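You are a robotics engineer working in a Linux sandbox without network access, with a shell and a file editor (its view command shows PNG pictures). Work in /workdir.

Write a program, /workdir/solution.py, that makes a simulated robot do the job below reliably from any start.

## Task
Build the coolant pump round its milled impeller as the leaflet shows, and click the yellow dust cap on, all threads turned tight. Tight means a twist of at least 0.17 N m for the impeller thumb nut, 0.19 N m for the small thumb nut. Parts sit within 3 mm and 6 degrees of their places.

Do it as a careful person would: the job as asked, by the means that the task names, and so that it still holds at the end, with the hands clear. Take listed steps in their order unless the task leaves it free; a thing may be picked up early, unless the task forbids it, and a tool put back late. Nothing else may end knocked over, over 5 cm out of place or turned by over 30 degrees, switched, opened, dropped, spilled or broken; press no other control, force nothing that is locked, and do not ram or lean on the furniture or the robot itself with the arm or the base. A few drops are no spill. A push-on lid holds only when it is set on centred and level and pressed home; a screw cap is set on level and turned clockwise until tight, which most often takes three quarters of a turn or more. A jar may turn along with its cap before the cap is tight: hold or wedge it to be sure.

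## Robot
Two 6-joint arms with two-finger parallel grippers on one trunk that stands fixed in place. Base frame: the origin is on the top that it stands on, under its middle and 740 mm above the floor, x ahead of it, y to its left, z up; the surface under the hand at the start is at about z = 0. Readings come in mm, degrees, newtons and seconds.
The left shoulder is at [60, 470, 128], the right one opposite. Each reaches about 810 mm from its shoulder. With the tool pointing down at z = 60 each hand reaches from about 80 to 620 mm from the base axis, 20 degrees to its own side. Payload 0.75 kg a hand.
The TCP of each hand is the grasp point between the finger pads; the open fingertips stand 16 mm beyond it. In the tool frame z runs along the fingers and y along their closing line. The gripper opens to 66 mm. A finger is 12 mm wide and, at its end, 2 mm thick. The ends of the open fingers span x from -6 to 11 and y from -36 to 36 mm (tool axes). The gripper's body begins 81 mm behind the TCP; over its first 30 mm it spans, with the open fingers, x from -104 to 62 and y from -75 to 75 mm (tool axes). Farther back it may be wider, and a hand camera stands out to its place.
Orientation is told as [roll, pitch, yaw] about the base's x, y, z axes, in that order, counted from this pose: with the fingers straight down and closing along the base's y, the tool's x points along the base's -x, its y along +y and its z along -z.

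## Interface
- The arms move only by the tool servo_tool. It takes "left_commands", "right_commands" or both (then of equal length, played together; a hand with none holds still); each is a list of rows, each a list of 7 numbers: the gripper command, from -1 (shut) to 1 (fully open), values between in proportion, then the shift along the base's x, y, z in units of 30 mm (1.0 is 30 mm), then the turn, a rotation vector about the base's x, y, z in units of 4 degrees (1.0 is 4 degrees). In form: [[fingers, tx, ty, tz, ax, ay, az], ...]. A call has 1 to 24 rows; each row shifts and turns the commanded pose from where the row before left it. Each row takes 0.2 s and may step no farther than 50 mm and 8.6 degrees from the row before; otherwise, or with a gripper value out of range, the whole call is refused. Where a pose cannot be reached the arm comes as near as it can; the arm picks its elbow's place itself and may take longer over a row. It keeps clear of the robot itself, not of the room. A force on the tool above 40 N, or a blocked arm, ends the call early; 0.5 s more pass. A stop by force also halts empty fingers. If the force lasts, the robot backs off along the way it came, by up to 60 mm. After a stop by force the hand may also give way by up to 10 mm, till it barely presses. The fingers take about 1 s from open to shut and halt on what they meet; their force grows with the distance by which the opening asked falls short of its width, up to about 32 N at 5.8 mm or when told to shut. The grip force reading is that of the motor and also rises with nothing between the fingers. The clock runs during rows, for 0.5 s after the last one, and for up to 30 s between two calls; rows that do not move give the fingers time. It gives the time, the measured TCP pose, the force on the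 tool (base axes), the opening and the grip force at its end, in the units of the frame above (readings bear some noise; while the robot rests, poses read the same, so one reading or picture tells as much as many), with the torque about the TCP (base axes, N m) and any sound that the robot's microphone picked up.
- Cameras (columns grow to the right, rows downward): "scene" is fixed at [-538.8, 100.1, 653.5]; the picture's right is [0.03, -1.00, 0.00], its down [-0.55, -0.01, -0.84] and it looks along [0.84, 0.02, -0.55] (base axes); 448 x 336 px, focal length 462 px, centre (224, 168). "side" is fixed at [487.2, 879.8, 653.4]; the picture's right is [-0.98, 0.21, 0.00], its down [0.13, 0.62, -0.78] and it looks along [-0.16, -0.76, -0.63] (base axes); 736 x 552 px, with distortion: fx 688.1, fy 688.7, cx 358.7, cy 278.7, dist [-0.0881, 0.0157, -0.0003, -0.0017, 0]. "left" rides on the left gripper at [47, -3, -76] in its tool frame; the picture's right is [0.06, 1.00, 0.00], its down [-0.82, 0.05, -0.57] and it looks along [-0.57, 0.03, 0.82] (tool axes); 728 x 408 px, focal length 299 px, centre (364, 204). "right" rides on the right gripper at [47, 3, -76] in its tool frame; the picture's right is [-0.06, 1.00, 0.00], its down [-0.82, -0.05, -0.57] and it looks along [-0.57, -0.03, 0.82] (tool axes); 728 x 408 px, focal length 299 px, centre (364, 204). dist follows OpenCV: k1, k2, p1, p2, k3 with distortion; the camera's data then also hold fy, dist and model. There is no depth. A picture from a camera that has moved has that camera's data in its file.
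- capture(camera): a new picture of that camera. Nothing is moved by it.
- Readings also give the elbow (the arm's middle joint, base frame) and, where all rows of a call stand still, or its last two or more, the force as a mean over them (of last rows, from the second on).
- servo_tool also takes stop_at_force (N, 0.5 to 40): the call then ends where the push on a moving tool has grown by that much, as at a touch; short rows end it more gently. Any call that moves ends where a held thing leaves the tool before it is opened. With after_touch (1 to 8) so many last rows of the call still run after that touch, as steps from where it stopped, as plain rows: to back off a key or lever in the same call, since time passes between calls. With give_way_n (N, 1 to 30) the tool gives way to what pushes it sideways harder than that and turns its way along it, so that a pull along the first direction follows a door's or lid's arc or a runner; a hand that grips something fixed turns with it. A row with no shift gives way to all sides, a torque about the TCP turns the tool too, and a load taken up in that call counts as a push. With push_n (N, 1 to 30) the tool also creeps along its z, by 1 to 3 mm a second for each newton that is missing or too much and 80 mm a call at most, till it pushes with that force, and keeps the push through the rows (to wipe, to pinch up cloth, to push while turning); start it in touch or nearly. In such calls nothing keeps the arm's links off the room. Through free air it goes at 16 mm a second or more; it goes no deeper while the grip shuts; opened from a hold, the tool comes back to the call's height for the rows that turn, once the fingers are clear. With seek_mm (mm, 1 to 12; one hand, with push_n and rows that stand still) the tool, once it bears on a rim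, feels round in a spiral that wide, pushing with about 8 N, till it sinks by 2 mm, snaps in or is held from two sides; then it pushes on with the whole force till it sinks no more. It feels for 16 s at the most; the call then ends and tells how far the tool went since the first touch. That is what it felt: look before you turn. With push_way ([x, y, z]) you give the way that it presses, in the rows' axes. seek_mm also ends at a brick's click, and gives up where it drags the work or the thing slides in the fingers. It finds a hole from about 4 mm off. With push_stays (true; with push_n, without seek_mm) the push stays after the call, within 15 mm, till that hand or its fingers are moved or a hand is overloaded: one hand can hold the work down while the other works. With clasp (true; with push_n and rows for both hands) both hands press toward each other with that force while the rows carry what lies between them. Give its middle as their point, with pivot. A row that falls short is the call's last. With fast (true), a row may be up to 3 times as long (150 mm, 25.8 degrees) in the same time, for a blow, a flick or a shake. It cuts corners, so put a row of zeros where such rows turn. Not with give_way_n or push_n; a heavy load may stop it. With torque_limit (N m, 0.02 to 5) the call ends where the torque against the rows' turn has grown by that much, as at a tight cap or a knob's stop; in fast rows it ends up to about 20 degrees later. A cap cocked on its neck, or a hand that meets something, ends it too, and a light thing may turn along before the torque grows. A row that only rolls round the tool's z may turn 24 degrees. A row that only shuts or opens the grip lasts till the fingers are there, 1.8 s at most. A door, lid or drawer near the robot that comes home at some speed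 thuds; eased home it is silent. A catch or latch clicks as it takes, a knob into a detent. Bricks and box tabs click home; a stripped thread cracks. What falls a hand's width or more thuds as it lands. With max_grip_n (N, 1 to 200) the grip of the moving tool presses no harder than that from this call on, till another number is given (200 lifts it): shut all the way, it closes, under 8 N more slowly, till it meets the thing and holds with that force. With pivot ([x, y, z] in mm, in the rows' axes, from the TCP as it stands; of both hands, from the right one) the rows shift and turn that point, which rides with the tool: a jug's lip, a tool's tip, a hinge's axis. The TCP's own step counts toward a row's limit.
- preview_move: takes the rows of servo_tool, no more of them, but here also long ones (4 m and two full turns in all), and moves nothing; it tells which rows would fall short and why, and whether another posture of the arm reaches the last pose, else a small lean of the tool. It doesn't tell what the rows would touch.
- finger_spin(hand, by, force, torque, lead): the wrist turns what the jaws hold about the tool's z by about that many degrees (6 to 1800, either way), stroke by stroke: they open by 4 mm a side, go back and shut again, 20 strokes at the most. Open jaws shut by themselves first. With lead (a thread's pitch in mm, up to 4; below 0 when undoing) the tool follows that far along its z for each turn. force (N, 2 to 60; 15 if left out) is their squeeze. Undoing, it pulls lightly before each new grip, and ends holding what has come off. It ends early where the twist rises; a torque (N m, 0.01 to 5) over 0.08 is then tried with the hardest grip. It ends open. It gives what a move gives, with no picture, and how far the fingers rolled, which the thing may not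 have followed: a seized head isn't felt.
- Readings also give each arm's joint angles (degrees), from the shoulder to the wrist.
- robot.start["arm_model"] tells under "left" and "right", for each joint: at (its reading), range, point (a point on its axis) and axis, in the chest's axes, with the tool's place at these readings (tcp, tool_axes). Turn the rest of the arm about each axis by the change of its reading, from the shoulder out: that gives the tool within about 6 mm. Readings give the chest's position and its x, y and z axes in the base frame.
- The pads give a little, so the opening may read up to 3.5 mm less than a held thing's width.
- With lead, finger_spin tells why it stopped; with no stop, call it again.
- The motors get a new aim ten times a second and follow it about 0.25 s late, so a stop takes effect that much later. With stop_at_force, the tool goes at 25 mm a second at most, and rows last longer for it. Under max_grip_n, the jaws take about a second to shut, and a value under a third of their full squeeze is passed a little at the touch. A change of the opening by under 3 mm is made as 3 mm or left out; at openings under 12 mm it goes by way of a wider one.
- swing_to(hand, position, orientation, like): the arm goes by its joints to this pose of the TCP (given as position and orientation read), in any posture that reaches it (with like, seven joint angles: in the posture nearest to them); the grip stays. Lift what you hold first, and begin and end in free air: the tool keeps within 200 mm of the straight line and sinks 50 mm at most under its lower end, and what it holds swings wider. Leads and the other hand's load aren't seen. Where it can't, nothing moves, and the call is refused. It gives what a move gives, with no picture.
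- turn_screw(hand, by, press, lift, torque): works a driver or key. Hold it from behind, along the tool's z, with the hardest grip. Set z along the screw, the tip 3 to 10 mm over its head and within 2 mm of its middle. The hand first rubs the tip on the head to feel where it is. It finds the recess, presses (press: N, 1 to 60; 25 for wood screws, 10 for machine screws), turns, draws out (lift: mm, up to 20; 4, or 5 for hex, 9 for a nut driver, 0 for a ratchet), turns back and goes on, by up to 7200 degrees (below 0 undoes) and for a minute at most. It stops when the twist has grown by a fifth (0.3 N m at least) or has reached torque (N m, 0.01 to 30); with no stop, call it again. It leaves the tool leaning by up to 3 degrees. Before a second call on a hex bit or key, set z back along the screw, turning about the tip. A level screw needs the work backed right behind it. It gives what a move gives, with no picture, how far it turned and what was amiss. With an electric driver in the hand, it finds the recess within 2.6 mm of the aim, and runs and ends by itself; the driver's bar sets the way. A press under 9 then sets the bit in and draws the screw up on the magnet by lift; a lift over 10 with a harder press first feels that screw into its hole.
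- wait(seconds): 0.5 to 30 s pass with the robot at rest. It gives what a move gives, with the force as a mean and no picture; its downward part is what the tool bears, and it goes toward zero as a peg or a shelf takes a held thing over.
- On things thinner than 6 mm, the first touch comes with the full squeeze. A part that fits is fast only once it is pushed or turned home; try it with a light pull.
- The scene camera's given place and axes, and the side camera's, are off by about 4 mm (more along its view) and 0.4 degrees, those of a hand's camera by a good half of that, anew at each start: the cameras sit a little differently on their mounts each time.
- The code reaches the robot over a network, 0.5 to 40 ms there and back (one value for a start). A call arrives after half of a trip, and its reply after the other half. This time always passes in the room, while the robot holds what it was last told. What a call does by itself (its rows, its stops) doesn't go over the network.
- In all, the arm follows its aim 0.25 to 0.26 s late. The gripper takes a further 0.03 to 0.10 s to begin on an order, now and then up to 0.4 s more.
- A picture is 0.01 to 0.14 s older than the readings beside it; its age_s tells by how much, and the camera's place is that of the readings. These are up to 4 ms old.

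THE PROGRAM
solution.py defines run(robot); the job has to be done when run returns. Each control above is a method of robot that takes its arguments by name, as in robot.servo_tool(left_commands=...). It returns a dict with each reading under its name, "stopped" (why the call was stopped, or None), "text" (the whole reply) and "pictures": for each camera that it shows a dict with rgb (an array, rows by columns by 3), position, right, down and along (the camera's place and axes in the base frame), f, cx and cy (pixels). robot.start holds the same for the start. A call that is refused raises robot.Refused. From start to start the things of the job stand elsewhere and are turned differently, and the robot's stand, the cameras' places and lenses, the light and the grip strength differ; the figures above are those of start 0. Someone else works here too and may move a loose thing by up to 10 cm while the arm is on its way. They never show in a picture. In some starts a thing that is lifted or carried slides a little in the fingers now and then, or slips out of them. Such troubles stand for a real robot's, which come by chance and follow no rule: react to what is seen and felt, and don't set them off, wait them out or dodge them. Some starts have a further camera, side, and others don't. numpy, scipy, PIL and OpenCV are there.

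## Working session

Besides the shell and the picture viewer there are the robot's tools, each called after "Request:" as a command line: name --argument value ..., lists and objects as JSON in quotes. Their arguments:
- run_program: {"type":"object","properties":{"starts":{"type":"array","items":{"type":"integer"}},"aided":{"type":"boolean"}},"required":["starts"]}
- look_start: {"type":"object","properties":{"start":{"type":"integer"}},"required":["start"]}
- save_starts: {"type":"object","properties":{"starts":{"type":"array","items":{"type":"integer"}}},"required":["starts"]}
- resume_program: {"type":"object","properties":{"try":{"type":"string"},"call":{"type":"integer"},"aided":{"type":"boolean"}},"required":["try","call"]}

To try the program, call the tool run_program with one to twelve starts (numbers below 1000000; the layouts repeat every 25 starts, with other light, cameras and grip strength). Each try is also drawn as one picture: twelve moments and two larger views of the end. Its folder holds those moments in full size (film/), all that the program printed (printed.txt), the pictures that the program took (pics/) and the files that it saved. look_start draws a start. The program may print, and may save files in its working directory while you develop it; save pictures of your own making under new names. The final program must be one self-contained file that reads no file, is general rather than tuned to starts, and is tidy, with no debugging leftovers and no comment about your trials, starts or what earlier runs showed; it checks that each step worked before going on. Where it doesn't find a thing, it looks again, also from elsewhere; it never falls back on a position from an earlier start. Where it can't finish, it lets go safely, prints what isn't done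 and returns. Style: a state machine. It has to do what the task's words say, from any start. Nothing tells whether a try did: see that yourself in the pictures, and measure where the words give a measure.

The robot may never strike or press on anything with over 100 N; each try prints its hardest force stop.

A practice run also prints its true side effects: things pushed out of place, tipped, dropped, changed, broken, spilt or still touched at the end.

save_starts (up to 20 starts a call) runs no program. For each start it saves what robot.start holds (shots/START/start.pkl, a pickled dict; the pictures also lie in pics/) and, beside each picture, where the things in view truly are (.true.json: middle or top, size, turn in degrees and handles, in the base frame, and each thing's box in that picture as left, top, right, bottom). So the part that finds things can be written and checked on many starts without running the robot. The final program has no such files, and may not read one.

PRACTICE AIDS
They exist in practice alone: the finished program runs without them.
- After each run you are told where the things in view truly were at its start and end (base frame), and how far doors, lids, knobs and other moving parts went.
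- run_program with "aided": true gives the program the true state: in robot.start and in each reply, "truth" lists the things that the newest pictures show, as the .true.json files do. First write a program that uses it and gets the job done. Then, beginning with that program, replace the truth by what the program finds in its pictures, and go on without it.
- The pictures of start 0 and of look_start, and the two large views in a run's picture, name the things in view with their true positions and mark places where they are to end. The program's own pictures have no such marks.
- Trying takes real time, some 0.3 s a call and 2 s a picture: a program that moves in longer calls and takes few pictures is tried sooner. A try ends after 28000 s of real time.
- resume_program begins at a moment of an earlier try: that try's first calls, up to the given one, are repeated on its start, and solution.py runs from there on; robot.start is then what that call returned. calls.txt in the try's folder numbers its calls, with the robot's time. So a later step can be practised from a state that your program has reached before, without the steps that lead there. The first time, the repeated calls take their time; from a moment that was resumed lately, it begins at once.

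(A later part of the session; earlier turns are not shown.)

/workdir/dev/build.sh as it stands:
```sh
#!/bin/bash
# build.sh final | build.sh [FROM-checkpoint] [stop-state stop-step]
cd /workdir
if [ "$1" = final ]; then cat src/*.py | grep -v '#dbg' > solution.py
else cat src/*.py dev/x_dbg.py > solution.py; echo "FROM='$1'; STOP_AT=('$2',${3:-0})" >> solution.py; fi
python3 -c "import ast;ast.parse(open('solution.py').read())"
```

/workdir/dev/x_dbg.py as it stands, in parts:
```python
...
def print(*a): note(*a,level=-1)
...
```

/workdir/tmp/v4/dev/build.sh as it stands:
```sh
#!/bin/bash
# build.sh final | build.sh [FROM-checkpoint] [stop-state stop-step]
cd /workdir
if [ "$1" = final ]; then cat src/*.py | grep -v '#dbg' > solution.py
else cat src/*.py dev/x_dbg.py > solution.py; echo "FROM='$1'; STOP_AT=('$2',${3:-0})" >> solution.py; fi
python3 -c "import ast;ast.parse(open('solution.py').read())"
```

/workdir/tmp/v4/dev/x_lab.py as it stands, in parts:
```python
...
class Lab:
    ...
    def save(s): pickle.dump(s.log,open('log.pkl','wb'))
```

Request:
run_program --starts '[40000,40001,40002,40003,40004,40005,40006,40007,40008,40009,40010,40011]' --aided false

```text
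start 40000: the program ran to its end; ended at 947 s after 785 calls; force stops 0; side effects: none; picture: runs/044_start40000/film.png
truly, at the start (base frame, mm): shaft seal middle [609.0, 191.0, 5.0], turned 0.0 degrees; bronze spacer middle [145.0, 35.0, 5.0], turned -26.0 degrees; milled impeller middle [306.0, 442.0, 16.0], turned -29.0 degrees; dowel pin middle [172.0, -135.0, 24.0], turned -101.0 degrees; dowel pin middle [162.0, -184.0, 24.0], turned -101.0 degrees; pump casing middle [511.0, 108.0, 20.0], turned -141.0 degrees; inlet cover middle [289.0, -71.0, 19.0], turned -121.0 degrees; impeller thumb nut middle [406.0, 254.0, 11.0], turned -31.0 degrees; dust cap middle [64.0, -91.0, 7.0], turned 64.0 degrees; small thumb nut middle [72.0, 71.0, 8.0], turned 156.0 degrees; small thumb nut middle [150.0, 179.0, 8.0], turned -86.0 degrees; small thumb nut middle [51.0, 225.0, 8.0], turned 68.0 degrees; pump pedestal middle [276.0, 120.0, 51.0], turned -135.0 degrees; leaflet middle [548.0, -122.0, 133.0], turned -135.0 degrees; dowel holder middle [167.0, -160.0, 10.0], turned -101.0 degrees
truly, at the end (base frame, mm): shaft seal middle [276.0, 120.0, 44.0], turned -45.0 degrees; bronze spacer middle [276.0, 120.0, 53.0], turned -13.0 degrees; milled impeller middle [276.0, 120.0, 73.0], turned -75.0 degrees; dowel pin middle [326.0, 134.0, 46.0], turned -75.0 degrees; dowel pin middle [239.0, 157.0, 46.0], turned -76.0 degrees; pump casing middle [276.0, 118.0, 60.0], turned -135.0 degrees; inlet cover middle [285.0, 111.0, 99.0], turned -135.0 degrees; dust cap middle [276.0, 120.0, 115.0], turned 94.0 degrees; small thumb nut middle [290.0, 171.0, 96.0], turned -57.0 degrees; small thumb nut middle [313.0, 83.0, 96.0], turned -31.0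 degrees; small thumb nut middle [225.0, 106.0, 96.0], turned 138.0 degrees; dowel holder middle [166.0, -158.0, 10.0], turned -101.0 degrees; pump pedestal middle [276.0, 120.0, 51.0], turned -135.0 degrees; leaflet middle [548.0, -122.0, 133.0], turned -135.0 degrees
Tight: impeller thumb nut, 0.37 N m, 6.1 turns
Tight: small thumb nut, 0.34 N m, 6.0 turns
Tight: small thumb nut, 0.34 N m, 6.0 turns
Tight: small thumb nut, 0.36 N m, 6.1 turns
The cap has clicked on.
The pump is built.

start 40001: the program ran to its end; ended at 886 s after 723 calls; force stops 0; side effects: none; picture: runs/044_start40001/film.png
truly, at the start (base frame, mm): shaft seal middle [285.0, 310.0, 5.0], turned 135.0 degrees; bronze spacer middle [364.0, 406.0, 5.0], turned -119.0 degrees; milled impeller middle [409.0, 349.0, 16.0], turned 99.0 degrees; dowel pin middle [153.0, -97.0, 24.0], turned -110.0 degrees; dowel pin middle [136.0, -144.0, 24.0], turned -110.0 degrees; pump casing middle [559.0, 285.0, 20.0], turned 41.0 degrees; inlet cover middle [77.0, 216.0, 19.0], turned -1.0 degrees; impeller thumb nut middle [355.0, 502.0, 11.0], turned -47.0 degrees; dust cap middle [26.0, -174.0, 7.0], turned -151.0 degrees; small thumb nut middle [105.0, 38.0, 8.0], turned 61.0 degrees; small thumb nut middle [357.0, 16.0, 8.0], turned -138.0 degrees; small thumb nut middle [229.0, -24.0, 8.0], turned 58.0 degrees; leaflet middle [497.0, -170.0, 133.0], turned -137.0 degrees; pump pedestal middle [276.0, 120.0, 51.0], turned -135.0 degrees
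truly, at the end (base frame, mm): shaft seal middle [276.0, 120.0, 45.0], turned 104.0 degrees; bronze spacer middle [276.0, 120.0, 53.0], turned -167.0 degrees; milled impeller middle [276.0, 120.0, 73.0], turned 43.0 degrees; dowel pin middle [239.0, 157.0, 46.0], turned -92.0 degrees; dowel pin middle [326.0, 134.0, 46.0], turned -89.0 degrees; pump casing middle [275.0, 119.0, 60.0], turned -135.0 degrees; inlet cover middle [275.0, 133.0, 99.0], turned -1.0 degrees; impeller thumb nut middle [276.0, 120.0, 99.0], turned -74.0 degrees; dust cap middle [275.0, 121.0, 115.0], turned -120.0 degrees; small thumb nut middle [313.0, 83.0, 96.0], turned 95.0 degrees; small thumb nut middle [225.0, 106.0, 96.0], turned -72.0 degrees; small thumb nut middle [290.0, 171.0, 96.0], turned -147.0 degrees; pump pedestal middle [276.0, 120.0, 51.0], turned -135.0 degrees; dowel holder middle [144.0, -120.0, 10.0], turned -110.0 degrees; leaflet middle [497.0, -170.0, 133.0], turned -137.0 degrees
Tight: impeller thumb nut, 0.31 N m, 6.1 turns
Tight: small thumb nut, 0.31 N m, 6.0 turns
Tight: small thumb nut, 0.33 N m, 6.0 turns
Tight: small thumb nut, 0.30 N m, 6.1 turns
The cap has clicked on.
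The pump is built.

start 40002: the program ran to its end; ended at 933 s after 785 calls; force stops 0; side effects: none; picture: runs/044_start40002/film.png
truly, at the start (base frame, mm): shaft seal middle [190.0, 165.0, 5.0], turned -83.0 degrees; bronze spacer middle [348.0, 338.0, 5.0], turned -42.0 degrees; milled impeller middle [281.0, 312.0, 16.0], turned -8.0 degrees; dowel pin middle [12.0, -164.0, 24.0], turned -121.0 degrees; dowel pin middle [-14.0, -207.0, 24.0], turned -121.0 degrees; pump casing middle [493.0, 113.0, 20.0], turned 144.0 degrees; inlet cover middle [145.0, -86.0, 19.0], turned -121.0 degrees; impeller thumb nut middle [266.0, 198.0, 11.0], turned -41.0 degrees; dust cap middle [119.0, -267.0, 7.0], turned 115.0 degrees; small thumb nut middle [136.0, 72.0, 8.0], turned -46.0 degrees; small thumb nut middle [71.0, 60.0, 8.0], turned 123.0 degrees; small thumb nut middle [450.0, -59.0, 8.0], turned 111.0 degrees; pump pedestal middle [276.0, 50.0, 51.0], turned -135.0 degrees; leaflet middle [583.0, -119.0, 133.0], turned -134.0 degrees; dowel holder middle [-1.0, -185.0, 10.0], turned -121.0 degrees
truly, at the end (base frame, mm): shaft seal middle [275.0, 50.0, 45.0], turned -81.0 degrees; bronze spacer middle [276.0, 49.0, 53.0], turned -88.0 degrees; milled impeller middle [276.0, 50.0, 73.0], turned -16.0 degrees; dowel pin middle [326.0, 63.0, 46.0], turned -164.0 degrees; dowel pin middle [239.0, 86.0, 46.0], turned -140.0 degrees; pump casing middle [275.0, 48.0, 60.0], turned -135.0 degrees; inlet cover middle [285.0, 41.0, 99.0], turned -135.0 degrees; impeller thumb nut middle [276.0, 50.0, 99.0], turned -4.0 degrees; dust cap middle [276.0, 49.0, 115.0], turned 116.0 degrees; small thumb nut middle [289.0, 101.0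, 96.0], turned 79.0 degrees; small thumb nut middle [313.0, 12.0, 96.0], turned -153.0 degrees; small thumb nut middle [225.0, 36.0, 96.0], turned 153.0 degrees; dowel holder middle [0.0, -186.0, 10.0], turned -122.0 degrees; pump pedestal middle [276.0, 50.0, 51.0], turned -135.0 degrees
Tight: impeller thumb nut, 0.26 N m, 6.0 turns
Tight: small thumb nut, 0.33 N m, 6.0 turns
Tight: small thumb nut, 0.33 N m, 6.0 turns
Tight: small thumb nut, 0.34 N m, 6.0 turns
The cap has clicked on.
The pump is built.

start 40003: the program ran to its end; ended at 973 s after 807 calls; force stops 0; side effects: none; picture: runs/044_start40003/film.png
truly, at the start (base frame, mm): shaft seal middle [318.0, 396.0, 5.0], turned -146.0 degrees; bronze spacer middle [399.0, 24.0, 5.0], turned 161.0 degrees; milled impeller middle [530.0, 250.0, 16.0], turned 62.0 degrees; dowel pin middle [158.0, -93.0, 24.0], turned -121.0 degrees; dowel pin middle [133.0, -136.0, 24.0], turned -121.0 degrees; pump casing middle [424.0, 174.0, 20.0], turned -139.0 degrees; inlet cover middle [221.0, -250.0, 19.0], turned 48.0 degrees; impeller thumb nut middle [387.0, 313.0, 11.0], turned 127.0 degrees; dust cap middle [-44.0, -158.0, 7.0], turned 61.0 degrees; small thumb nut middle [23.0, -218.0, 8.0], turned -119.0 degrees; small thumb nut middle [157.0, 93.0, 8.0], turned 14.0 degrees; small thumb nut middle [166.0, -343.0, 8.0], turned -122.0 degrees; pump pedestal middle [276.0, 50.0, 51.0], turned -135.0 degrees; dowel holder middle [145.0, -115.0, 10.0], turned -121.0 degrees; leaflet middle [556.0, -76.0, 133.0], turned -145.0 degrees
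truly, at the end (base frame, mm): shaft seal middle [276.0, 50.0, 45.0], turned 167.0 degrees; bronze spacer middle [276.0, 49.0, 53.0], turned 132.0 degrees; milled impeller middle [276.0, 49.0, 73.0], turned 44.0 degrees; dowel pin middle [326.0, 63.0, 46.0], turned -105.0 degrees; dowel pin middle [239.0, 86.0, 46.0], turned -118.0 degrees; pump casing middle [274.0, 48.0, 60.0], turned -135.0 degrees; inlet cover middle [264.0, 46.0, 99.0], turned 105.0 degrees; impeller thumb nut middle [276.0, 50.0, 99.0], turned 129.0 degrees; dust cap middle [275.0, 49.0, 115.0], turned 30.0 degrees; small thumb nut middle [289.0, 101.0, 96.0], turned -64.0 degrees; small thumb nut middle [313.0, 12.0, 96.0], turned 59.0 degrees; small thumb nut middle [225.0, 36.0, 96.0], turned -17.0 degrees; dowel holder middle [145.0, -116.0, 10.0], turned -121.0 degrees; pump pedestal middle [276.0, 50.0, 51.0], turned -135.0 degrees
Tight: impeller thumb nut, 0.26 N m, 6.0 turns
Tight: small thumb nut, 0.27 N m, 6.1 turns
Tight: small thumb nut, 0.29 N m, 6.1 turns
Tight: small thumb nut, 0.30 N m, 6.0 turns
The cap has clicked on.
The pump is built.

start 40004: the program ran to its end; ended at 976 s after 792 calls; force stops 0; side effects: none; picture: runs/044_start40004/film.png
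truly, at the start (base frame, mm): shaft seal middle [69.0, 53.0, 5.0], turned -55.0 degrees; bronze spacer middle [287.0, 258.0, 5.0], turned -63.0 degrees; milled impeller middle [587.0, 138.0, 16.0], turned 118.0 degrees; dowel pin middle [62.0, -79.0, 24.0], turned -140.0 degrees; dowel pin middle [24.0, -111.0, 24.0], turned -140.0 degrees; pump casing middle [447.0, 217.0, 20.0], turned -64.0 degrees; inlet cover middle [210.0, -137.0, 19.0], turned 117.0 degrees; impeller thumb nut middle [177.0, 265.0, 11.0], turned 73.0 degrees; dust cap middle [75.0, -182.0, 7.0], turned -60.0 degrees; small thumb nut middle [252.0, 189.0, 8.0], turned -114.0 degrees; small thumb nut middle [273.0, -273.0, 8.0], turned 121.0 degrees; small thumb nut middle [122.0, 2.0, 8.0], turned 66.0 degrees; pump pedestal middle [276.0, 49.0, 51.0], turned -135.0 degrees; leaflet middle [572.0, -205.0, 133.0], turned -136.0 degrees; dowel holder middle [43.0, -95.0, 10.0], turned -140.0 degrees
truly, at the end (base frame, mm): shaft seal middle [276.0, 49.0, 44.0], turned -147.0 degrees; bronze spacer middle [276.0, 50.0, 53.0], turned -79.0 degrees; milled impeller middle [276.0, 49.0, 73.0], turned 103.0 degrees; dowel pin middle [326.0, 63.0, 46.0], turned -105.0 degrees; dowel pin middle [239.0, 87.0, 46.0], turned -166.0 degrees; pump casing middle [275.0, 48.0, 60.0], turned -136.0 degrees; inlet cover middle [279.0, 61.0, 99.0], turned -16.0 degrees; impeller thumb nut middle [276.0, 50.0, 99.0], turned 118.0 degrees; dust cap middle [276.0, 49.0, 115.0], turned -75.0 degrees; small thumb nut middle [290.0, 101.0, 96.0], turned -105.0 degrees; small thumb nut middle [225.0, 36.0, 96.0], turned -110.0 degrees; small thumb nut middle [313.0, 12.0, 96.0], turned 122.0 degrees; pump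 pedestal middle [276.0, 50.0, 51.0], turned -135.0 degrees; dowel holder middle [44.0, -95.0, 10.0], turned -139.0 degrees; leaflet middle [572.0, -205.0, 133.0], turned -136.0 degrees
Tight: impeller thumb nut, 0.36 N m, 6.0 turns
Tight: small thumb nut, 0.32 N m, 6.0 turns
Tight: small thumb nut, 0.35 N m, 6.0 turns
Tight: small thumb nut, 0.33 N m, 6.0 turns
The cap has clicked on.
The pump is built.

start 40005: the program ran to its end; ended at 1018 s after 826 calls; force stops 0; side effects: none; picture: runs/044_start40005/film.png
truly, at the start (base frame, mm): shaft seal middle [155.0, 83.0, 5.0], turned -108.0 degrees; bronze spacer middle [302.0, 204.0, 5.0], turned -140.0 degrees; milled impeller middle [566.0, 344.0, 16.0], turned 26.0 degrees; dowel pin middle [72.0, -86.0, 24.0], turned -150.0 degrees; dowel pin middle [29.0, -111.0, 24.0], turned -150.0 degrees; pump casing middle [447.0, 125.0, 20.0], turned -148.0 degrees; inlet cover middle [218.0, -160.0, 19.0], turned 33.0 degrees; impeller thumb nut middle [512.0, 246.0, 11.0], turned -142.0 degrees; dust cap middle [-101.0, -232.0, 7.0], turned -60.0 degrees; small thumb nut middle [130.0, -231.0, 8.0], turned -75.0 degrees; small thumb nut middle [150.0, 147.0, 8.0], turned -58.0 degrees; small thumb nut middle [155.0, -367.0, 8.0], turned 24.0 degrees; leaflet middle [587.0, -129.0, 133.0], turned -141.0 degrees; dowel holder middle [51.0, -99.0, 10.0], turned -150.0 degrees
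truly, at the end (base frame, mm): shaft seal middle [276.0, 49.0, 45.0], turned -107.0 degrees; bronze spacer middle [276.0, 49.0, 53.0], turned -140.0 degrees; milled impeller middle [276.0, 50.0, 73.0], turned -17.0 degrees; dowel pin middle [326.0, 63.0, 46.0], turned -121.0 degrees; dowel pin middle [239.0, 87.0, 46.0], turned -165.0 degrees; pump casing middle [275.0, 48.0, 60.0], turned -135.0 degrees; inlet cover middle [284.0, 41.0, 99.0], turned -136.0 degrees; impeller thumb nut middle [276.0, 50.0, 99.0], turned -121.0 degrees; dust cap middle [276.0, 50.0, 115.0], turned -105.0 degrees; small thumb nut middle [313.0, 12.0, 96.0], turned -19.0 degrees; small thumb nut middle [290.0, 101.0, 96.0], turned -15.0 degrees; small thumb nut middle [225.0, 36.0, 96.0], turned 111.0 degrees; dowel holder middle [50.0, -100.0, 10.0], turned -149.0 degrees; pump pedestal middle [276.0, 50.0, 51.0], turned -135.0 degrees
Tight: impeller thumb nut, 0.27 N m, 6.0 turns
Tight: small thumb nut, 0.31 N m, 6.1 turns
Tight: small thumb nut, 0.28 N m, 6.0 turns
Tight: small thumb nut, 0.29 N m, 6.0 turns
The cap has clicked on.
The pump is built.

start 40006: the program ran to its end; ended at 1020 s after 837 calls; force stops 0; side effects: none; picture: runs/044_start40006/film.png
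truly, at the start (base frame, mm): shaft seal middle [415.0, 177.0, 5.0], turned -171.0 degrees; bronze spacer middle [217.0, 213.0, 5.0], turned 95.0 degrees; milled impeller middle [537.0, 288.0, 16.0], turned -122.0 degrees; dowel pin middle [7.0, -110.0, 24.0], turned -113.0 degrees; dowel pin middle [-13.0, -156.0, 24.0], turned -113.0 degrees; pump casing middle [388.0, 387.0, 20.0], turned 165.0 degrees; inlet cover middle [204.0, -184.0, 19.0], turned -54.0 degrees; impeller thumb nut middle [107.0, 248.0, 11.0], turned -141.0 degrees; dust cap middle [-37.0, -356.0, 7.0], turned -172.0 degrees; small thumb nut middle [42.0, -279.0, 8.0], turned -110.0 degrees; small thumb nut middle [206.0, 144.0, 8.0], turned 19.0 degrees; small thumb nut middle [321.0, 168.0, 8.0], turned -108.0 degrees; leaflet middle [535.0, -145.0, 133.0], turned -128.0 degrees
truly, at the end (base frame, mm): shaft seal middle [241.0, 14.0, 45.0], turned 163.0 degrees; bronze spacer middle [240.0, 14.0, 53.0], turned 95.0 degrees; milled impeller middle [240.0, 14.0, 73.0], turned -138.0 degrees; pump casing middle [239.0, 13.0, 60.0], turned -135.0 degrees; inlet cover middle [243.0, 26.0, 99.0], turned -15.0 degrees; impeller thumb nut middle [240.0, 14.0, 99.0], turned -78.0 degrees; dust cap middle [240.0, 14.0, 115.0], turned 27.0 degrees; small thumb nut middle [278.0, -23.0, 96.0], turned -112.0 degrees; small thumb nut middle [254.0, 65.0, 96.0], turned 75.0 degrees; small thumb nut middle [189.0, 1.0, 96.0], turned -79.0 degrees; dowel holder middle [-3.0, -134.0, 10.0], turned -113.0 degrees; pump pedestal middle [240.0, 14.0, 51.0], turned -135.0 degrees; leaflet middle [535.0, -145.0, 133.0], turned -128.0 degrees
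Tight: impeller thumb nut, 0.30 N m, 6.1 turns
Tight: small thumb nut, 0.29 N m, 6.1 turns
Tight: small thumb nut, 0.36 N m, 6.0 turns
Tight: small thumb nut, 0.32 N m, 6.1 turns
The cap has clicked on.
The pump is built.

start 40007: the program ran to its end; ended at 1327 s after 1046 calls; force stops 0; side effects: none; picture: runs/044_start40007/film.png
truly, at the start (base frame, mm): shaft seal middle [387.0, 272.0, 5.0], turned -11.0 degrees; bronze spacer middle [109.0, 99.0, 5.0], turned -153.0 degrees; milled impeller middle [546.0, 375.0, 16.0], turned -17.0 degrees; dowel pin middle [91.0, -169.0, 24.0], turned -143.0 degrees; dowel pin middle [51.0, -199.0, 24.0], turned -143.0 degrees; pump casing middle [501.0, 86.0, 20.0], turned -114.0 degrees; inlet cover middle [272.0, -156.0, 19.0], turned -140.0 degrees; impeller thumb nut middle [403.0, 178.0, 11.0], turned 13.0 degrees; dust cap middle [-33.0, -104.0, 7.0], turned 17.0 degrees; small thumb nut middle [328.0, -62.0, 8.0], turned -47.0 degrees; small thumb nut middle [87.0, -268.0, 8.0], turned -126.0 degrees; small thumb nut middle [-54.0, -204.0, 8.0], turned 158.0 degrees; pump pedestal middle [276.0, 50.0, 51.0], turned -135.0 degrees; leaflet middle [565.0, -203.0, 133.0], turned -136.0 degrees; dowel holder middle [71.0, -184.0, 10.0], turned -143.0 degrees
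truly, at the end (base frame, mm): shaft seal middle [275.0, 50.0, 45.0], turned -43.0 degrees; bronze spacer middle [276.0, 49.0, 53.0], turned -126.0 degrees; milled impeller middle [276.0, 50.0, 73.0], turned -78.0 degrees; dowel pin middle [326.0, 63.0, 46.0], turned -173.0 degrees; dowel pin middle [239.0, 87.0, 46.0], turned -177.0 degrees; pump casing middle [274.0, 47.0, 60.0], turned -135.0 degrees; inlet cover middle [264.0, 46.0, 99.0], turned 105.0 degrees; impeller thumb nut middle [276.0, 50.0, 99.0], turned 46.0 degrees; dust cap middle [275.0, 49.0, 115.0], turned -43.0 degrees; small thumb nut middle [313.0, 12.0, 96.0], turned 77.0 degrees; small thumb nut middle [289.0, 101.0, 96.0], turned -58.0 degrees; small thumb nut middle [225.0, 36.0, 96.0], turned -153.0 degrees; dowel holder middle [72.0, -186.0, 10.0], turned -142.0 degrees; pump pedestal middle [276.0, 50.0, 51.0], turned -135.0 degrees; leaflet middle [565.0, -203.0, 133.0], turned -136.0 degrees
Tight: impeller thumb nut, 0.29 N m, 6.1 turns
Trouble: the small thumb nut has slipped out of the fingers
Tight: small thumb nut, 0.29 N m, 6.0 turns
Tight: small thumb nut, 0.37 N m, 6.1 turns
Tight: small thumb nut, 0.31 N m, 6.0 turns
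The cap has clicked on.
The pump is built.

start 40008: the program ran to its end; ended at 1106 s after 827 calls; force stops 0; side effects: none; picture: runs/044_start40008/film.png
truly, at the start (base frame, mm): shaft seal middle [355.0, 224.0, 5.0], turned 111.0 degrees; bronze spacer middle [509.0, 402.0, 5.0], turned 137.0 degrees; milled impeller middle [175.0, 279.0, 16.0], turned -170.0 degrees; dowel pin middle [123.0, -166.0, 24.0], turned -162.0 degrees; dowel pin middle [76.0, -181.0, 24.0], turned -162.0 degrees; pump casing middle [502.0, 153.0, 20.0], turned 9.0 degrees; inlet cover middle [223.0, -95.0, 19.0], turned 121.0 degrees; impeller thumb nut middle [418.0, 295.0, 11.0], turned -97.0 degrees; dust cap middle [0.0, -104.0, 7.0], turned 126.0 degrees; small thumb nut middle [41.0, 101.0, 8.0], turned -83.0 degrees; small thumb nut middle [139.0, 209.0, 8.0], turned 10.0 degrees; small thumb nut middle [345.0, 21.0, 8.0], turned -82.0 degrees; pump pedestal middle [276.0, 120.0, 51.0], turned -135.0 degrees; leaflet middle [589.0, -112.0, 133.0], turned -132.0 degrees; dowel holder middle [99.0, -174.0, 10.0], turned -162.0 degrees
truly, at the end (base frame, mm): milled impeller middle [276.0, 120.0, 73.0], turned -137.0 degrees; dowel pin middle [239.0, 157.0, 46.0], turned -136.0 degrees; dowel pin middle [326.0, 134.0, 46.0], turned -120.0 degrees; pump casing middle [275.0, 119.0, 60.0], turned -135.0 degrees; inlet cover middle [264.0, 117.0, 99.0], turned 105.0 degrees; impeller thumb nut middle [276.0, 120.0, 99.0], turned 141.0 degrees; dust cap middle [276.0, 120.0, 115.0], turned -175.0 degrees; small thumb nut middle [290.0, 171.0, 96.0], turned 47.0 degrees; small thumb nut middle [313.0, 83.0, 96.0], turned 21.0 degrees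; small thumb nut middle [225.0, 106.0, 96.0], turned -68.0 degrees; dowel holder middle [99.0, -174.0, 10.0], turned -162.0 degrees; pump pedestal middle [276.0, 120.0, 51.0], turned -135.0 degrees
Trouble: the impeller thumb nut has slipped out of the fingers
Tight: impeller thumb nut, 0.25 N m, 6.1 turns
Tight: small thumb nut, 0.27 N m, 6.0 turns
Tight: small thumb nut, 0.30 N m, 6.0 turns
Tight: small thumb nut, 0.31 N m, 6.0 turns
The cap has clicked on.
The pump is built.

start 40009: the program ran to its end; ended at 1129 s after 885 calls; force stops 0; side effects: none; picture: runs/044_start40009/film.png
truly, at the start (base frame, mm): shaft seal middle [502.0, 465.0, 5.0], turned 77.0 degrees; bronze spacer middle [264.0, 401.0, 5.0], turned -66.0 degrees; milled impeller middle [365.0, 480.0, 16.0], turned -174.0 degrees; dowel pin middle [198.0, -75.0, 24.0], turned -126.0 degrees; dowel pin middle [169.0, -115.0, 24.0], turned -126.0 degrees; pump casing middle [415.0, 213.0, 20.0], turned 47.0 degrees; inlet cover middle [154.0, -261.0, 19.0], turned 146.0 degrees; impeller thumb nut middle [592.0, 230.0, 11.0], turned -113.0 degrees; dust cap middle [120.0, 82.0, 7.0], turned -142.0 degrees; small thumb nut middle [225.0, 242.0, 8.0], turned 62.0 degrees; small thumb nut middle [166.0, -10.0, 8.0], turned 27.0 degrees; small thumb nut middle [-131.0, -21.0, 8.0], turned -32.0 degrees; pump pedestal middle [276.0, 120.0, 51.0], turned -135.0 degrees; leaflet middle [471.0, -145.0, 133.0], turned -136.0 degrees
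truly, at the end (base frame, mm): bronze spacer middle [276.0, 120.0, 53.0], turned -111.0 degrees; milled impeller middle [276.0, 120.0, 73.0], turned 162.0 degrees; dowel pin middle [239.0, 157.0, 46.0], turned -121.0 degrees; dowel pin middle [326.0, 134.0, 46.0], turned -120.0 degrees; pump casing middle [274.0, 119.0, 60.0], turned -135.0 degrees; inlet cover middle [264.0, 117.0, 99.0], turned 105.0 degrees; dust cap middle [276.0, 120.0, 115.0], turned -112.0 degrees; small thumb nut middle [225.0, 107.0, 96.0], turned 133.0 degrees; small thumb nut middle [289.0, 171.0, 96.0], turned 159.0 degrees; small thumb nut middle [313.0, 83.0, 96.0], turned -138.0 degrees; pump pedestal middle [276.0, 120.0, 51.0], turned -135.0 degrees; dowel holder middle [184.0, -93.0, 10.0], turned -126.0 degrees; leaflet middle [471.0, -145.0, 133.0], turned -136.0 degrees
Tight: impeller thumb nut, 0.28 N m, 6.1 turns
Tight: small thumb nut, 0.28 N m, 6.0 turns
Tight: small thumb nut, 0.37 N m, 5.9 turns
Tight: small thumb nut, 0.35 N m, 6.1 turns
The cap has clicked on.
The pump is built.

start 40010: the program ran to its end; ended at 1027 s after 904 calls; force stops 3, the hardest at 40 N; side effects: none; picture: runs/044_start40010/film.png
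truly, at the start (base frame, mm): shaft seal middle [191.0, 152.0, 5.0], turned -79.0 degrees; bronze spacer middle [424.0, 258.0, 5.0], turned 176.0 degrees; milled impeller middle [358.0, 331.0, 16.0], turned 137.0 degrees; dowel pin middle [154.0, -219.0, 24.0], turned -160.0 degrees; dowel pin middle [107.0, -237.0, 24.0], turned -160.0 degrees; pump casing middle [541.0, 59.0, 20.0], turned -51.0 degrees; inlet cover middle [379.0, -124.0, 19.0], turned -122.0 degrees; impeller thumb nut middle [311.0, 224.0, 11.0], turned 82.0 degrees; dust cap middle [117.0, -48.0, 7.0], turned -74.0 degrees; small thumb nut middle [392.0, 213.0, 8.0], turned -49.0 degrees; small thumb nut middle [-45.0, -219.0, 8.0], turned -45.0 degrees; small thumb nut middle [139.0, 109.0, 8.0], turned 10.0 degrees; pump pedestal middle [276.0, 49.0, 51.0], turned -135.0 degrees; leaflet middle [599.0, -182.0, 133.0], turned -137.0 degrees; dowel holder middle [130.0, -228.0, 10.0], turned -160.0 degrees
truly, at the end (base frame, mm): shaft seal middle [276.0, 49.0, 45.0], turned -80.0 degrees; bronze spacer middle [276.0, 50.0, 53.0], turned 147.0 degrees; milled impeller middle [276.0, 49.0, 73.0], turned 104.0 degrees; dowel pin middle [239.0, 86.0, 46.0], turned -150.0 degrees; dowel pin middle [326.0, 63.0, 46.0], turned -166.0 degrees; pump casing middle [275.0, 47.0, 60.0], turned -135.0 degrees; inlet cover middle [285.0, 40.0, 99.0], turned -135.0 degrees; impeller thumb nut middle [276.0, 50.0, 99.0], turned 116.0 degrees; dust cap middle [276.0, 49.0, 115.0], turned -59.0 degrees; small thumb nut middle [225.0, 36.0, 96.0], turned -35.0 degrees; small thumb nut middle [313.0, 12.0, 96.0], turned 74.0 degrees; small thumb nut middle [289.0, 101.0, 96.0], turned 141.0 degrees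; dowel holder middle [129.0, -229.0, 10.0], turned -160.0 degrees; pump pedestal middle [276.0, 50.0, 51.0], turned -135.0 degrees; leaflet middle [599.0, -182.0, 133.0], turned -137.0 degrees
Tight: impeller thumb nut, 0.26 N m, 6.0 turns
Trouble: the left arm does not get through
Tight: small thumb nut, 0.30 N m, 6.0 turns
Tight: small thumb nut, 0.32 N m, 6.0 turns
Tight: small thumb nut, 0.27 N m, 6.0 turns
The cap has clicked on.
The pump is built.

start 40011: the program ran to its end; ended at 1037 s after 859 calls; force stops 0; side effects: none; picture: runs/044_start40011/film.png
truly, at the start (base frame, mm): shaft seal middle [394.0, 376.0, 5.0], turned 46.0 degrees; bronze spacer middle [315.0, 475.0, 5.0], turned 33.0 degrees; milled impeller middle [600.0, 254.0, 16.0], turned 127.0 degrees; dowel pin middle [152.0, -12.0, 24.0], turned -133.0 degrees; dowel pin middle [118.0, -49.0, 24.0], turned -133.0 degrees; pump casing middle [478.0, 160.0, 20.0], turned -128.0 degrees; inlet cover middle [383.0, -36.0, 19.0], turned 130.0 degrees; impeller thumb nut middle [458.0, 379.0, 11.0], turned 150.0 degrees; dust cap middle [106.0, 86.0, 7.0], turned 72.0 degrees; small thumb nut middle [202.0, 24.0, 8.0], turned 155.0 degrees; small thumb nut middle [4.0, -109.0, 8.0], turned -107.0 degrees; small thumb nut middle [191.0, -248.0, 8.0], turned 122.0 degrees; pump pedestal middle [276.0, 120.0, 51.0], turned -135.0 degrees
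truly, at the end (base frame, mm): shaft seal middle [276.0, 120.0, 45.0], turned 14.0 degrees; bronze spacer middle [276.0, 120.0, 53.0], turned -17.0 degrees; milled impeller middle [276.0, 120.0, 73.0], turned 104.0 degrees; dowel pin middle [326.0, 133.0, 46.0], turned -105.0 degrees; dowel pin middle [239.0, 157.0, 46.0], turned -105.0 degrees; pump casing middle [275.0, 117.0, 60.0], turned -135.0 degrees; inlet cover middle [265.0, 117.0, 99.0], turned 105.0 degrees; impeller thumb nut middle [276.0, 120.0, 99.0], turned 158.0 degrees; dust cap middle [276.0, 120.0, 115.0], turned 103.0 degrees; small thumb nut middle [313.0, 83.0, 96.0], turned 132.0 degrees; small thumb nut middle [289.0, 171.0, 96.0], turned -109.0 degrees; small thumb nut middle [225.0, 107.0, 96.0], turned -161.0 degrees; pump pedestal middle [276.0, 120.0, 51.0], turned -135.0 degrees; dowel holder middle [135.0, -31.0, 10.0], turned -134.0 degrees
Tight: impeller thumb nut, 0.25 N m, 6.1 turns
Tight: small thumb nut, 0.31 N m, 6.3 turns
Tight: small thumb nut, 0.38 N m, 6.0 turns
Tight: small thumb nut, 0.30 N m, 6.1 turns
The cap has clicked on.
The pump is built.
```

```bash
cd /workdir && ls runs/044_start40010 && ls runs/044_start40010/pics | wc -l && grep -n -i "stop\|force" runs/044_start40010/calls.txt | grep -v "torque_limit\|max_grip" | head -20; head -5 runs/044_start40010/calls.txt | cut -c1-300
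```

```text
calls.txt
film
film.png
pics
printed.txt
solution.py
296
1 2.8 s swing_to
2 2.8 s preview_move
3 5.0 s servo_tool
4 5.8 s swing_to
5 5.8 s preview_move
```

View /workdir/runs/044_start40010/film.png

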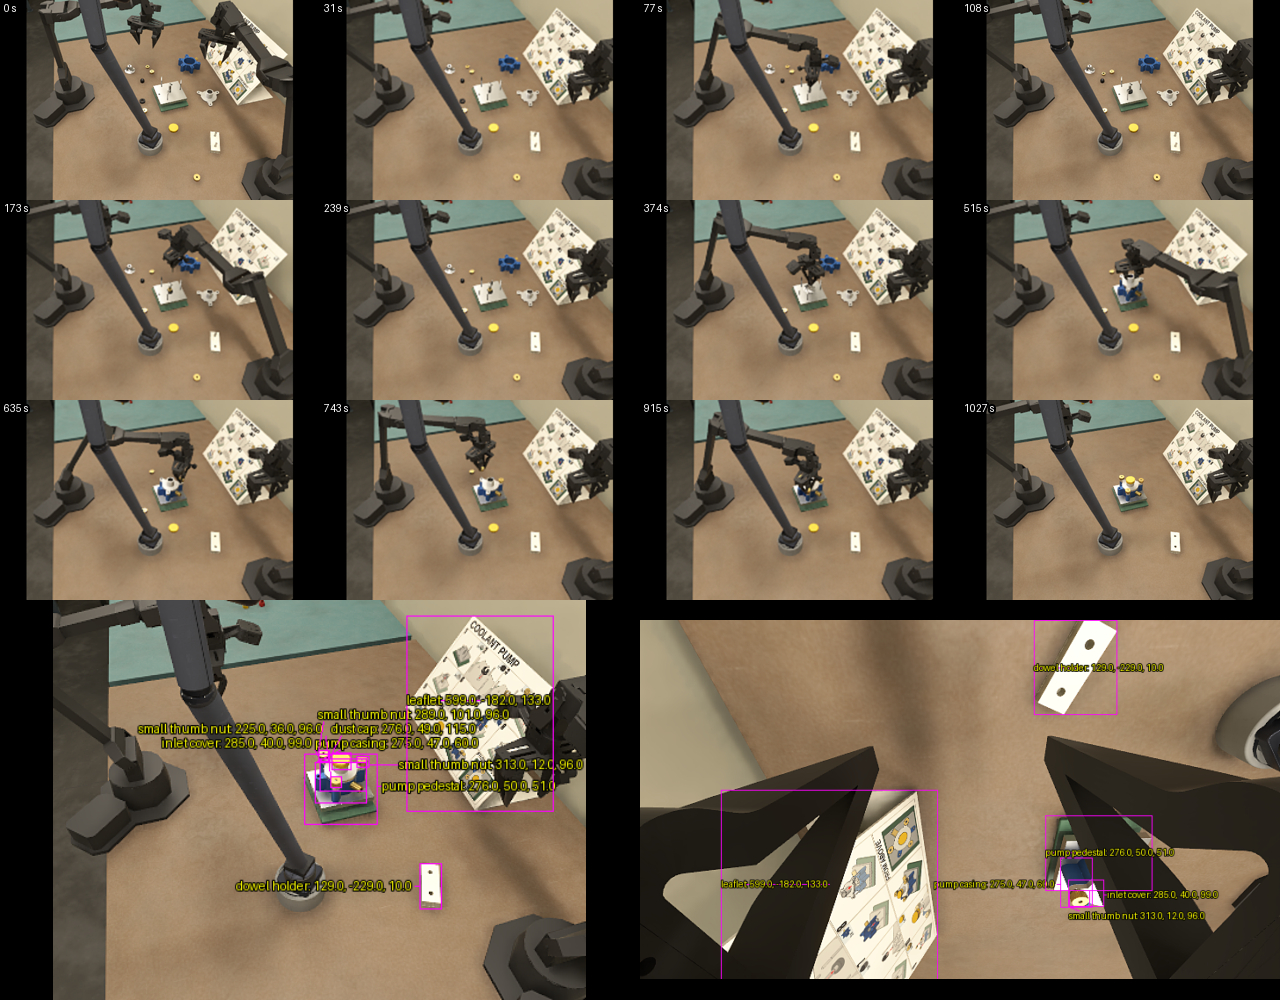

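```bash
cd /workdir && awk '{s=$4; sub("servo_tool","S",s); sub("preview_move","p",s); sub("swing_to","W",s); sub("capture","c",s); printf "%s%s", ($1%20==1? "\n"$1"("$2") ":""), s}' runs/044_start40010/calls.txt; echo; sed -n 395,440p runs/044_start40010/calls.txt | tr '\n' ';'; ls runs/044_start40010/pics | tr '\n' ' ' | cut -c1-3000
```

```text
1(2.8) WpSWpSccWpScpScpSScp
21(30.0) SWpScpScpSScpSWpScpS
41(52.3) SScSSSSScSScpScSSSSc
61(72.2) ScScSSSSSSSSSSSSSSSS
81(90.5) SSScpScpSSScpScpSccW
101(113.0) pScpSSScSSSSScSScpSc
121(130.3) SSSScScScSSSSSSSSSSS
141(145.6) SSSScpSWpScpSSScSSSS
161(165.7) ScSScpScSSSScScScSpS
181(182.5) cSSSScScScSSSSSSSSSc
201(199.2) pScpSSScSSSSScSScpSc
221(220.4) SSSScScScSSSSSSSSScp
241(237.9) SWpScpSSScSSSSScSScp
261(259.7) ScSSSScScScSpScSSSSc
281(280.2) ScScSSSSSSSSSSSSSScp
301(298.2) ScpSSScSSSSScSScpScS
321(319.0) SSScScScSSSSSSSSSSSS
341(347.4) SSSSSSSSSSSSSSSSSSSS
361(380.3) SSSSSSSSSSSSSSSSWSSS
381(414.9) SScpScpSSScSSSSScSSc
401(433.9) pSWSpSWSpSWSSSpScpSS
421(452.7) SSScScScSSSSSSSSSSSS
441(468.6) SSSSSScpSWpScpSSScSS
461(491.9) SSScSScpScSSSScScScS
481(508.4) pScSSSScScScSSSSSSSS
501(524.1) SSSSSSSScpScpSSScSSS
521(550.4) SScSScpScSSSSSSSSSSp
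541(575.6) SWpScpSSScSSSSScSScp
561(596.9) SScSSSScScScSSSSSSSS
581(617.5) SSSSSSSSSSSSSSSSSSSS
601(648.2) SSSSSSSSSSSSSSSSSSSS
621(680.3) SSSSSSSSSSSWSSSSScpS
641(708.9) cpSSScSSSSSSpScpSSSc
661(729.7) SSSSScSScpSScSSSScSc
681(748.7) ScSSSSSSSSSSSSSSSSSS
701(781.2) SSSSSSSSSSSSSSSSSSSS
721(813.9) SSSSSSSSSSSSSSSWSSSS
741(842.0) ScpScpSSScSSSSScSScp
761(865.0) ScSSSScScScSpScSSSSc
781(879.7) ScScSSSSSSSSSSSSSSSS
801(905.5) SSSSSSSSSSSSSSSSSSSS
821(937.0) SSSSSSSSSSSSSSSSSSWS
841(968.1) SSSSScpScpSSScSSSSSc
861(990.6) SScpScSSSScScScSSSSS
881(1006.1) SSSSSSSSSSSSSSSSSSSS
901(1024.3) ScpS
395 429.6 s servo_tool;396 430.7 s servo_tool;397 430.7 s capture;398 432.2 s servo_tool;399 433.7 s servo_tool;400 433.7 s capture;401 433.9 s preview_move;402 435.1 s servo_tool;403 435.8 s swing_to;404 437.1 s servo_tool;405 437.2 s preview_move;406 438.3 s servo_tool;407 439.0 s swing_to;408 440.4 s servo_tool;409 440.5 s preview_move;410 441.5 s servo_tool;411 442.3 s swing_to;412 443.6 s servo_tool;413 444.9 s servo_tool;414 446.0 s servo_tool;415 446.2 s preview_move;416 449.8 s servo_tool;417 449.8 s capture;418 450.1 s preview_move;419 451.1 s servo_tool;420 452.0 s servo_tool;421 452.7 s servo_tool;422 453.8 s servo_tool;423 454.9 s servo_tool;424 455.0 s capture;425 456.0 s servo_tool;426 456.0 s capture;427 456.8 s servo_tool;428 456.8 s capture;429 457.8 s servo_tool;430 458.8 s servo_tool;431 459.5 s servo_tool;432 460.4 s servo_tool;433 461.4 s servo_tool;434 462.3 s servo_tool;435 463.3 s servo_tool;436 464.2 s servo_tool;437 465.1 s servo_tool;438 466.0 s servo_tool;439 466.9 s servo_tool;440 467.9 s servo_tool;000_left.json 000_left.png 000_right.json 000_right.png 000_scene.json 000_scene.png 000_side.json 000_side.png 008_scene.json 008_scene.png 009_side.json 009_side.png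 014_left.json 014_left.png 018_left.json 018_left.png 023_left.json 023_left.png 030_right.json 030_right.png 034_right.json 034_right.png 039_right.json 039_right.png 046_left.json 046_left.png 052_left.json 052_left.png 059_left.json 059_left.png 062_left.json 062_left.png 066_left.json 066_left.png 072_left.json 072_left.png 074_left.json 074_left.png 076_left.json 076_left.png 100_left.json 100_left.png 103_left.json 103_left.png 109_left.json 109_left.png 112_left.json 112_left.png 116_scene.json 116_scene.png 117_side.json 117_side.png 122_left.json 122_left.png 127_left.json 127_left.png 134_left.json 134_left.png 137_left.json 137_left.png 141_left.json 141_left.png 146_left.json 146_left.png 148_left.json 148_left.png 150_left.json 150_left.png 168_left.json 168_left.png 175_right.json 175_right.png 180_right.json 180_right.png 187_right.json 187_right.png 190_right.json 190_right.png 194_right.json 194_right.png 199_right.json 199_right.png 201_right.json 201_right.png 203_right.json 203_right.png 208_right.json 208_right.png 213_right.json 213_right.png 215_right.json 215_right.png 217_right.json 217_right.png 228_right.json 228_right.png 231_right.json 231_right.png 237_right.json 237_right.png 243_right.json 243_right.png 247_right.json 247_right.png 250_right.json 250_right.png 255_right.json 255_right.png 257_right.json 257_right.png 259_right.json 259_right.png 270_right.json 270_right.png 277_left.json 277_left.png 282_left.json 282_left.png 288_left.json 288_left.png 292_left.json 292_left.png 295_left.json 295_left.png 301_left.json 301_left.png 303_left.json 303_left.png 305_left.json 305_left.png 309_left.json 309_left.png 314_left.json 314_left.png 316_left.json 316_left.png 319_left.json 319_left.png 334_left.json 334_left.png 338_left.json 338_left.png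 343_left.json 343_left.png 349_left.json 349_left.png 352_left.json 352_left.png 356_left.json 356_left.png 361_left.json 361_left.png 363_left.json 363_left.png 365_left.json 365_left.png 424_left.json 424_left.png 428_left.json 428_left.png 433_left.json 433_left.png 439_left.json 439_left.png 442_left.json 442_left.png 460_left.json 460_left.png 467_left.json 467_left.png 469_left.json 469_left.png 471_left.json 471_left.png 491_left.json 491_left.png 497_right.json 497_right.png 502_right.json 502_right.png 509_right.json 509_right.png 512_right.json 512_right.png 515_right.json 515_right.png 520_right.json 520_right.png 522_right.json 522_right.png 524_right.json 524_right.png 528_right.json 528_right.png 533_right.json 533_right.png 535_right.json 535_right.png 538_right.json 538_right.png 555_right.json 555_right.png 558_right.json 558_right.png 564_right.json 564_right.png 570_right.json 570_right.png 573_right.json 573_right.png 576_right.json 576_right.png 593_left.json 593_left.png 598_left.json 598
```

```bash
cd /workdir && python3 - <<'EOF'
from PIL import Image
import json
d='runs/044_start40010/pics/'
ns=['433_left','439_left','442_left','460_left']
im=Image.new('RGB',(1456,816))
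for i,n in enumerate(ns):
    im.paste(Image.open(d+n+'.png'),((i%2)*728,(i//2)*408))
    j=json.load(open(d+n+'.json')); print(n,{k:j[k] for k in ('position','along') if k in j})
im.save('tmp/a.png')
EOF
cp solution.py tmp/final_v11.py; dev/build.sh; tail -1 solution.py
```

```text
433_left {'position': [485.2, 119.3, 115.4], 'along': [0.7144, -0.2498, -0.6536]}
439_left {'position': [492.6, 113.9, 104.8], 'along': [0.7163, -0.2473, -0.6526]}
442_left {'position': [485.1, 116.2, 160.3], 'along': [0.7167, -0.2492, -0.6513]}
460_left {'position': [339.3, 131.0, 247.2], 'along': [-0.2077, -0.7078, -0.6752]}
FROM=''; STOP_AT=('',0)
```

View /workdir/tmp/a.png

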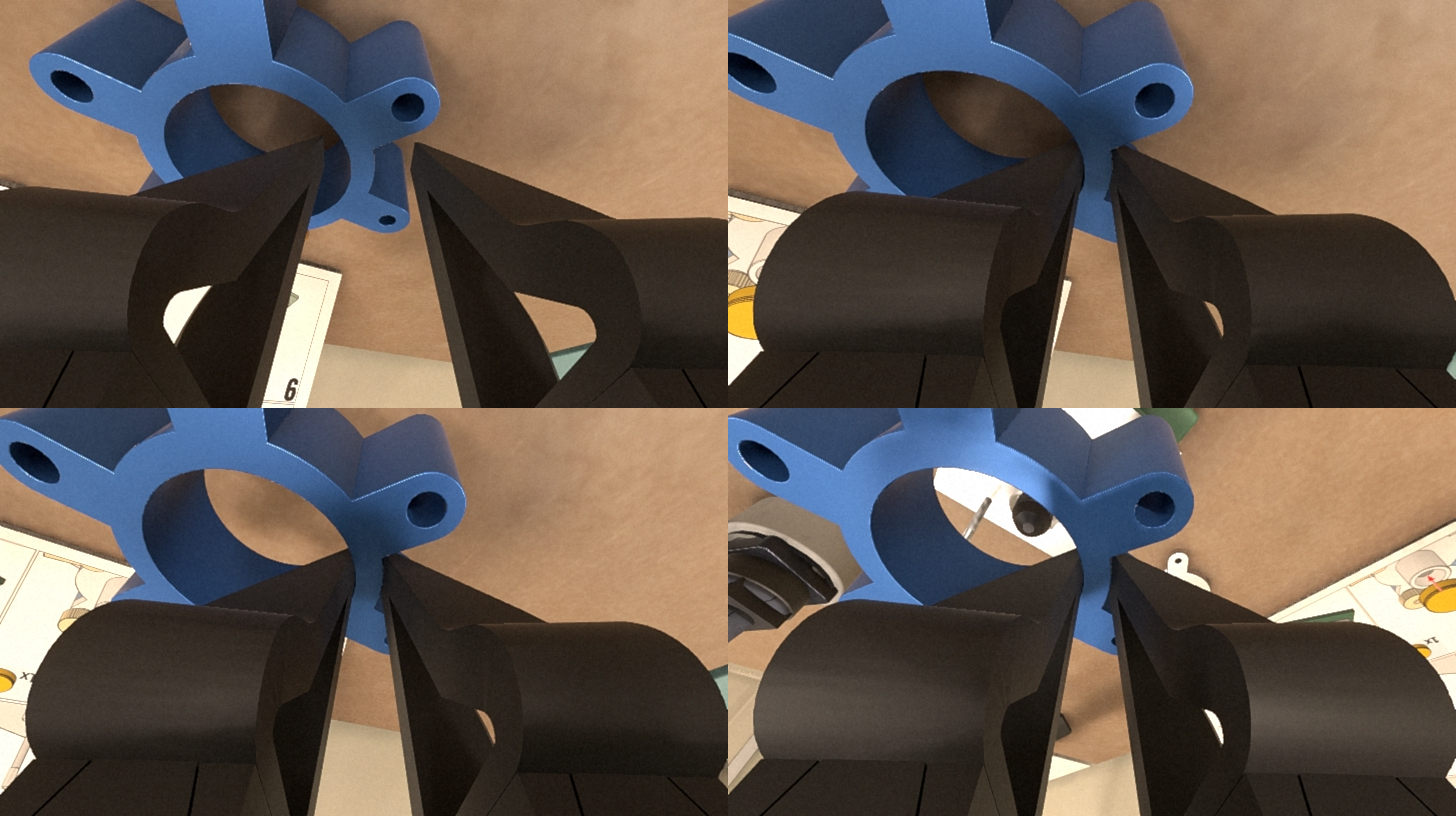

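```bash
cd /workdir && cat > solution.py <<'EOF'
def run(robot):
    print(robot.start["text"][:1800])
    print(robot.wait(seconds=1)["text"][:900])
EOF
```

```text
(no output)
```

Request:
resume_program --try "044_start40010" --call 402

```text
start 40010: the program ran to its end; ended at 437 s after 1 calls; force stops 1, the hardest at 40 N; side effects: pm casing is still touched; picture: runs/045_start40010/film.png
truly, at the start (base frame, mm): shaft seal middle [191.0, 152.0, 5.0], turned -79.0 degrees; bronze spacer middle [424.0, 258.0, 5.0], turned 176.0 degrees; milled impeller middle [358.0, 331.0, 16.0], turned 137.0 degrees; dowel pin middle [154.0, -219.0, 24.0], turned -160.0 degrees; dowel pin middle [107.0, -237.0, 24.0], turned -160.0 degrees; pump casing middle [541.0, 59.0, 20.0], turned -51.0 degrees; inlet cover middle [379.0, -124.0, 19.0], turned -122.0 degrees; impeller thumb nut middle [311.0, 224.0, 11.0], turned 82.0 degrees; dust cap middle [117.0, -48.0, 7.0], turned -74.0 degrees; small thumb nut middle [392.0, 213.0, 8.0], turned -49.0 degrees; small thumb nut middle [-45.0, -219.0, 8.0], turned -45.0 degrees; small thumb nut middle [139.0, 109.0, 8.0], turned 10.0 degrees; pump pedestal middle [276.0, 49.0, 51.0], turned -135.0 degrees; leaflet middle [599.0, -182.0, 133.0], turned -137.0 degrees; dowel holder middle [130.0, -228.0, 10.0], turned -160.0 degrees
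truly, at the end (base frame, mm): shaft seal middle [276.0, 49.0, 45.0], turned -80.0 degrees; bronze spacer middle [276.0, 50.0, 53.0], turned 146.0 degrees; milled impeller middle [276.0, 49.0, 73.0], turned 104.0 degrees; dowel pin middle [239.0, 86.0, 46.0], turned -150.0 degrees; dowel pin middle [326.0, 63.0, 46.0], turned -166.0 degrees; pump casing middle [520.0, 74.0, 86.0], turned -52.0 degrees; inlet cover middle [379.0, -124.0, 19.0], turned -122.0 degrees; impeller thumb nut middle [276.0, 49.0, 99.0], turned 116.0 degrees; dust cap middle [117.0, -48.0, 7.0], turned -74.0 degrees; small thumb nut middle [392.0, 213.0, 8.0], turned -49.0 degrees; small thumb nut middle [-45.0, -219.0, 8.0], turned -45.0 degrees; small thumb nut middle [139.0, 109.0, 8.0], turned 10.0 degrees; dowel holder middle [129.0, -229.0, 10.0], turned -160.0 degrees; pump pedestal middle [276.0, 49.0, 51.0], turned -135.0 degrees; leaflet middle [599.0, -182.0, 133.0], turned -137.0 degrees
time: 435.1
left_position: [531.1, 107.7, 112.4]
left_orientation: [2.5, -11.6, -23.9]
left_ft_force: [-18.4, 14.5, -6.6]
left_wrist_torque: [0.29, 0.14, 0.01]
left_width: 7.7
left_grasp_force: 29.1
left_joint angles: [39.4, 46.4, 0.0, 40.6, -5.5, 82.5, 15.9]
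left_elbow: [260.0, 306.0, 292.0]
right_position: [210.9, -319.6, 251.7]
right_orientation: [-1.7, -1.9, 45.6]
right_ft_force: [1.0, 0.9, -0.3]
right_wrist_torque: [0.01, 0.02, -0.03]
right_width: 65.8
right_grasp_force: 0.1
right_joint angles: [46.5, -28.7, 0.0, 112.7, -1.7, 94.2, 0.7]
right_elbow: [-2.9, -537.1, 420.0]
left joints allow a turn about the tool's z of: [190.0, -150.0]
chest position: [-0.1, -0.0, 128.1]
chest axes: [[1.0, 0.0, -0.0001], [0.0, 1.0, 0.0], [0.0001, 0.0, 1.0]]
stops so far: 1, the hardest at 40 N
stopped in row 4 (left hand): the force on the tool passed its limit at 40 N (the readings are from after the stop); the commanded pose is now the measured one
time: 436.6
left_position: [531.8, 107.2, 112.4]
left_orientation: [2.4, -11.8, -23.8]
left_ft_force: [-16.1, 13.9, -6.8]
left_mean force: [-16.94, 14.18, -7.21]
left_wrist_torque: [0.28, 0.19, 0.0]
left_width: 7.7
left_grasp_force: 29.0
left_joint angles: [39.4, 46.4, 0.0, 40.5, -5.5, 82.4, 16.0]
left_elbow: [260.0, 306.0, 292.0]
right_position: [210.9, -319.7, 251.7]
right_orientation: [-1.7, -1.9, 45.6]
right_ft_force: [-0.8, -0.5, -0.9]
right_mean force: [-0.13, -0.29, -0.04]
right_wrist_torque: [-0.04, 0.01, -0.02]
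right_width: 65.8
right_grasp_force: 0.0
right_joint angles: [46.5, -28.7, 0.0, 112.7, -1.7, 94.2, 0.7]
right_elbow: [-2.9, -537.1, 420.0]
chest position: [-0.1, -0.0, 128.1]
chest axes: [[1.0, 0.0, -0.0001], [0.0, 1.0, 0.0], [0.0001, 0.0, 1.0]]
stops so far: 1, the hardest at 40 N
```

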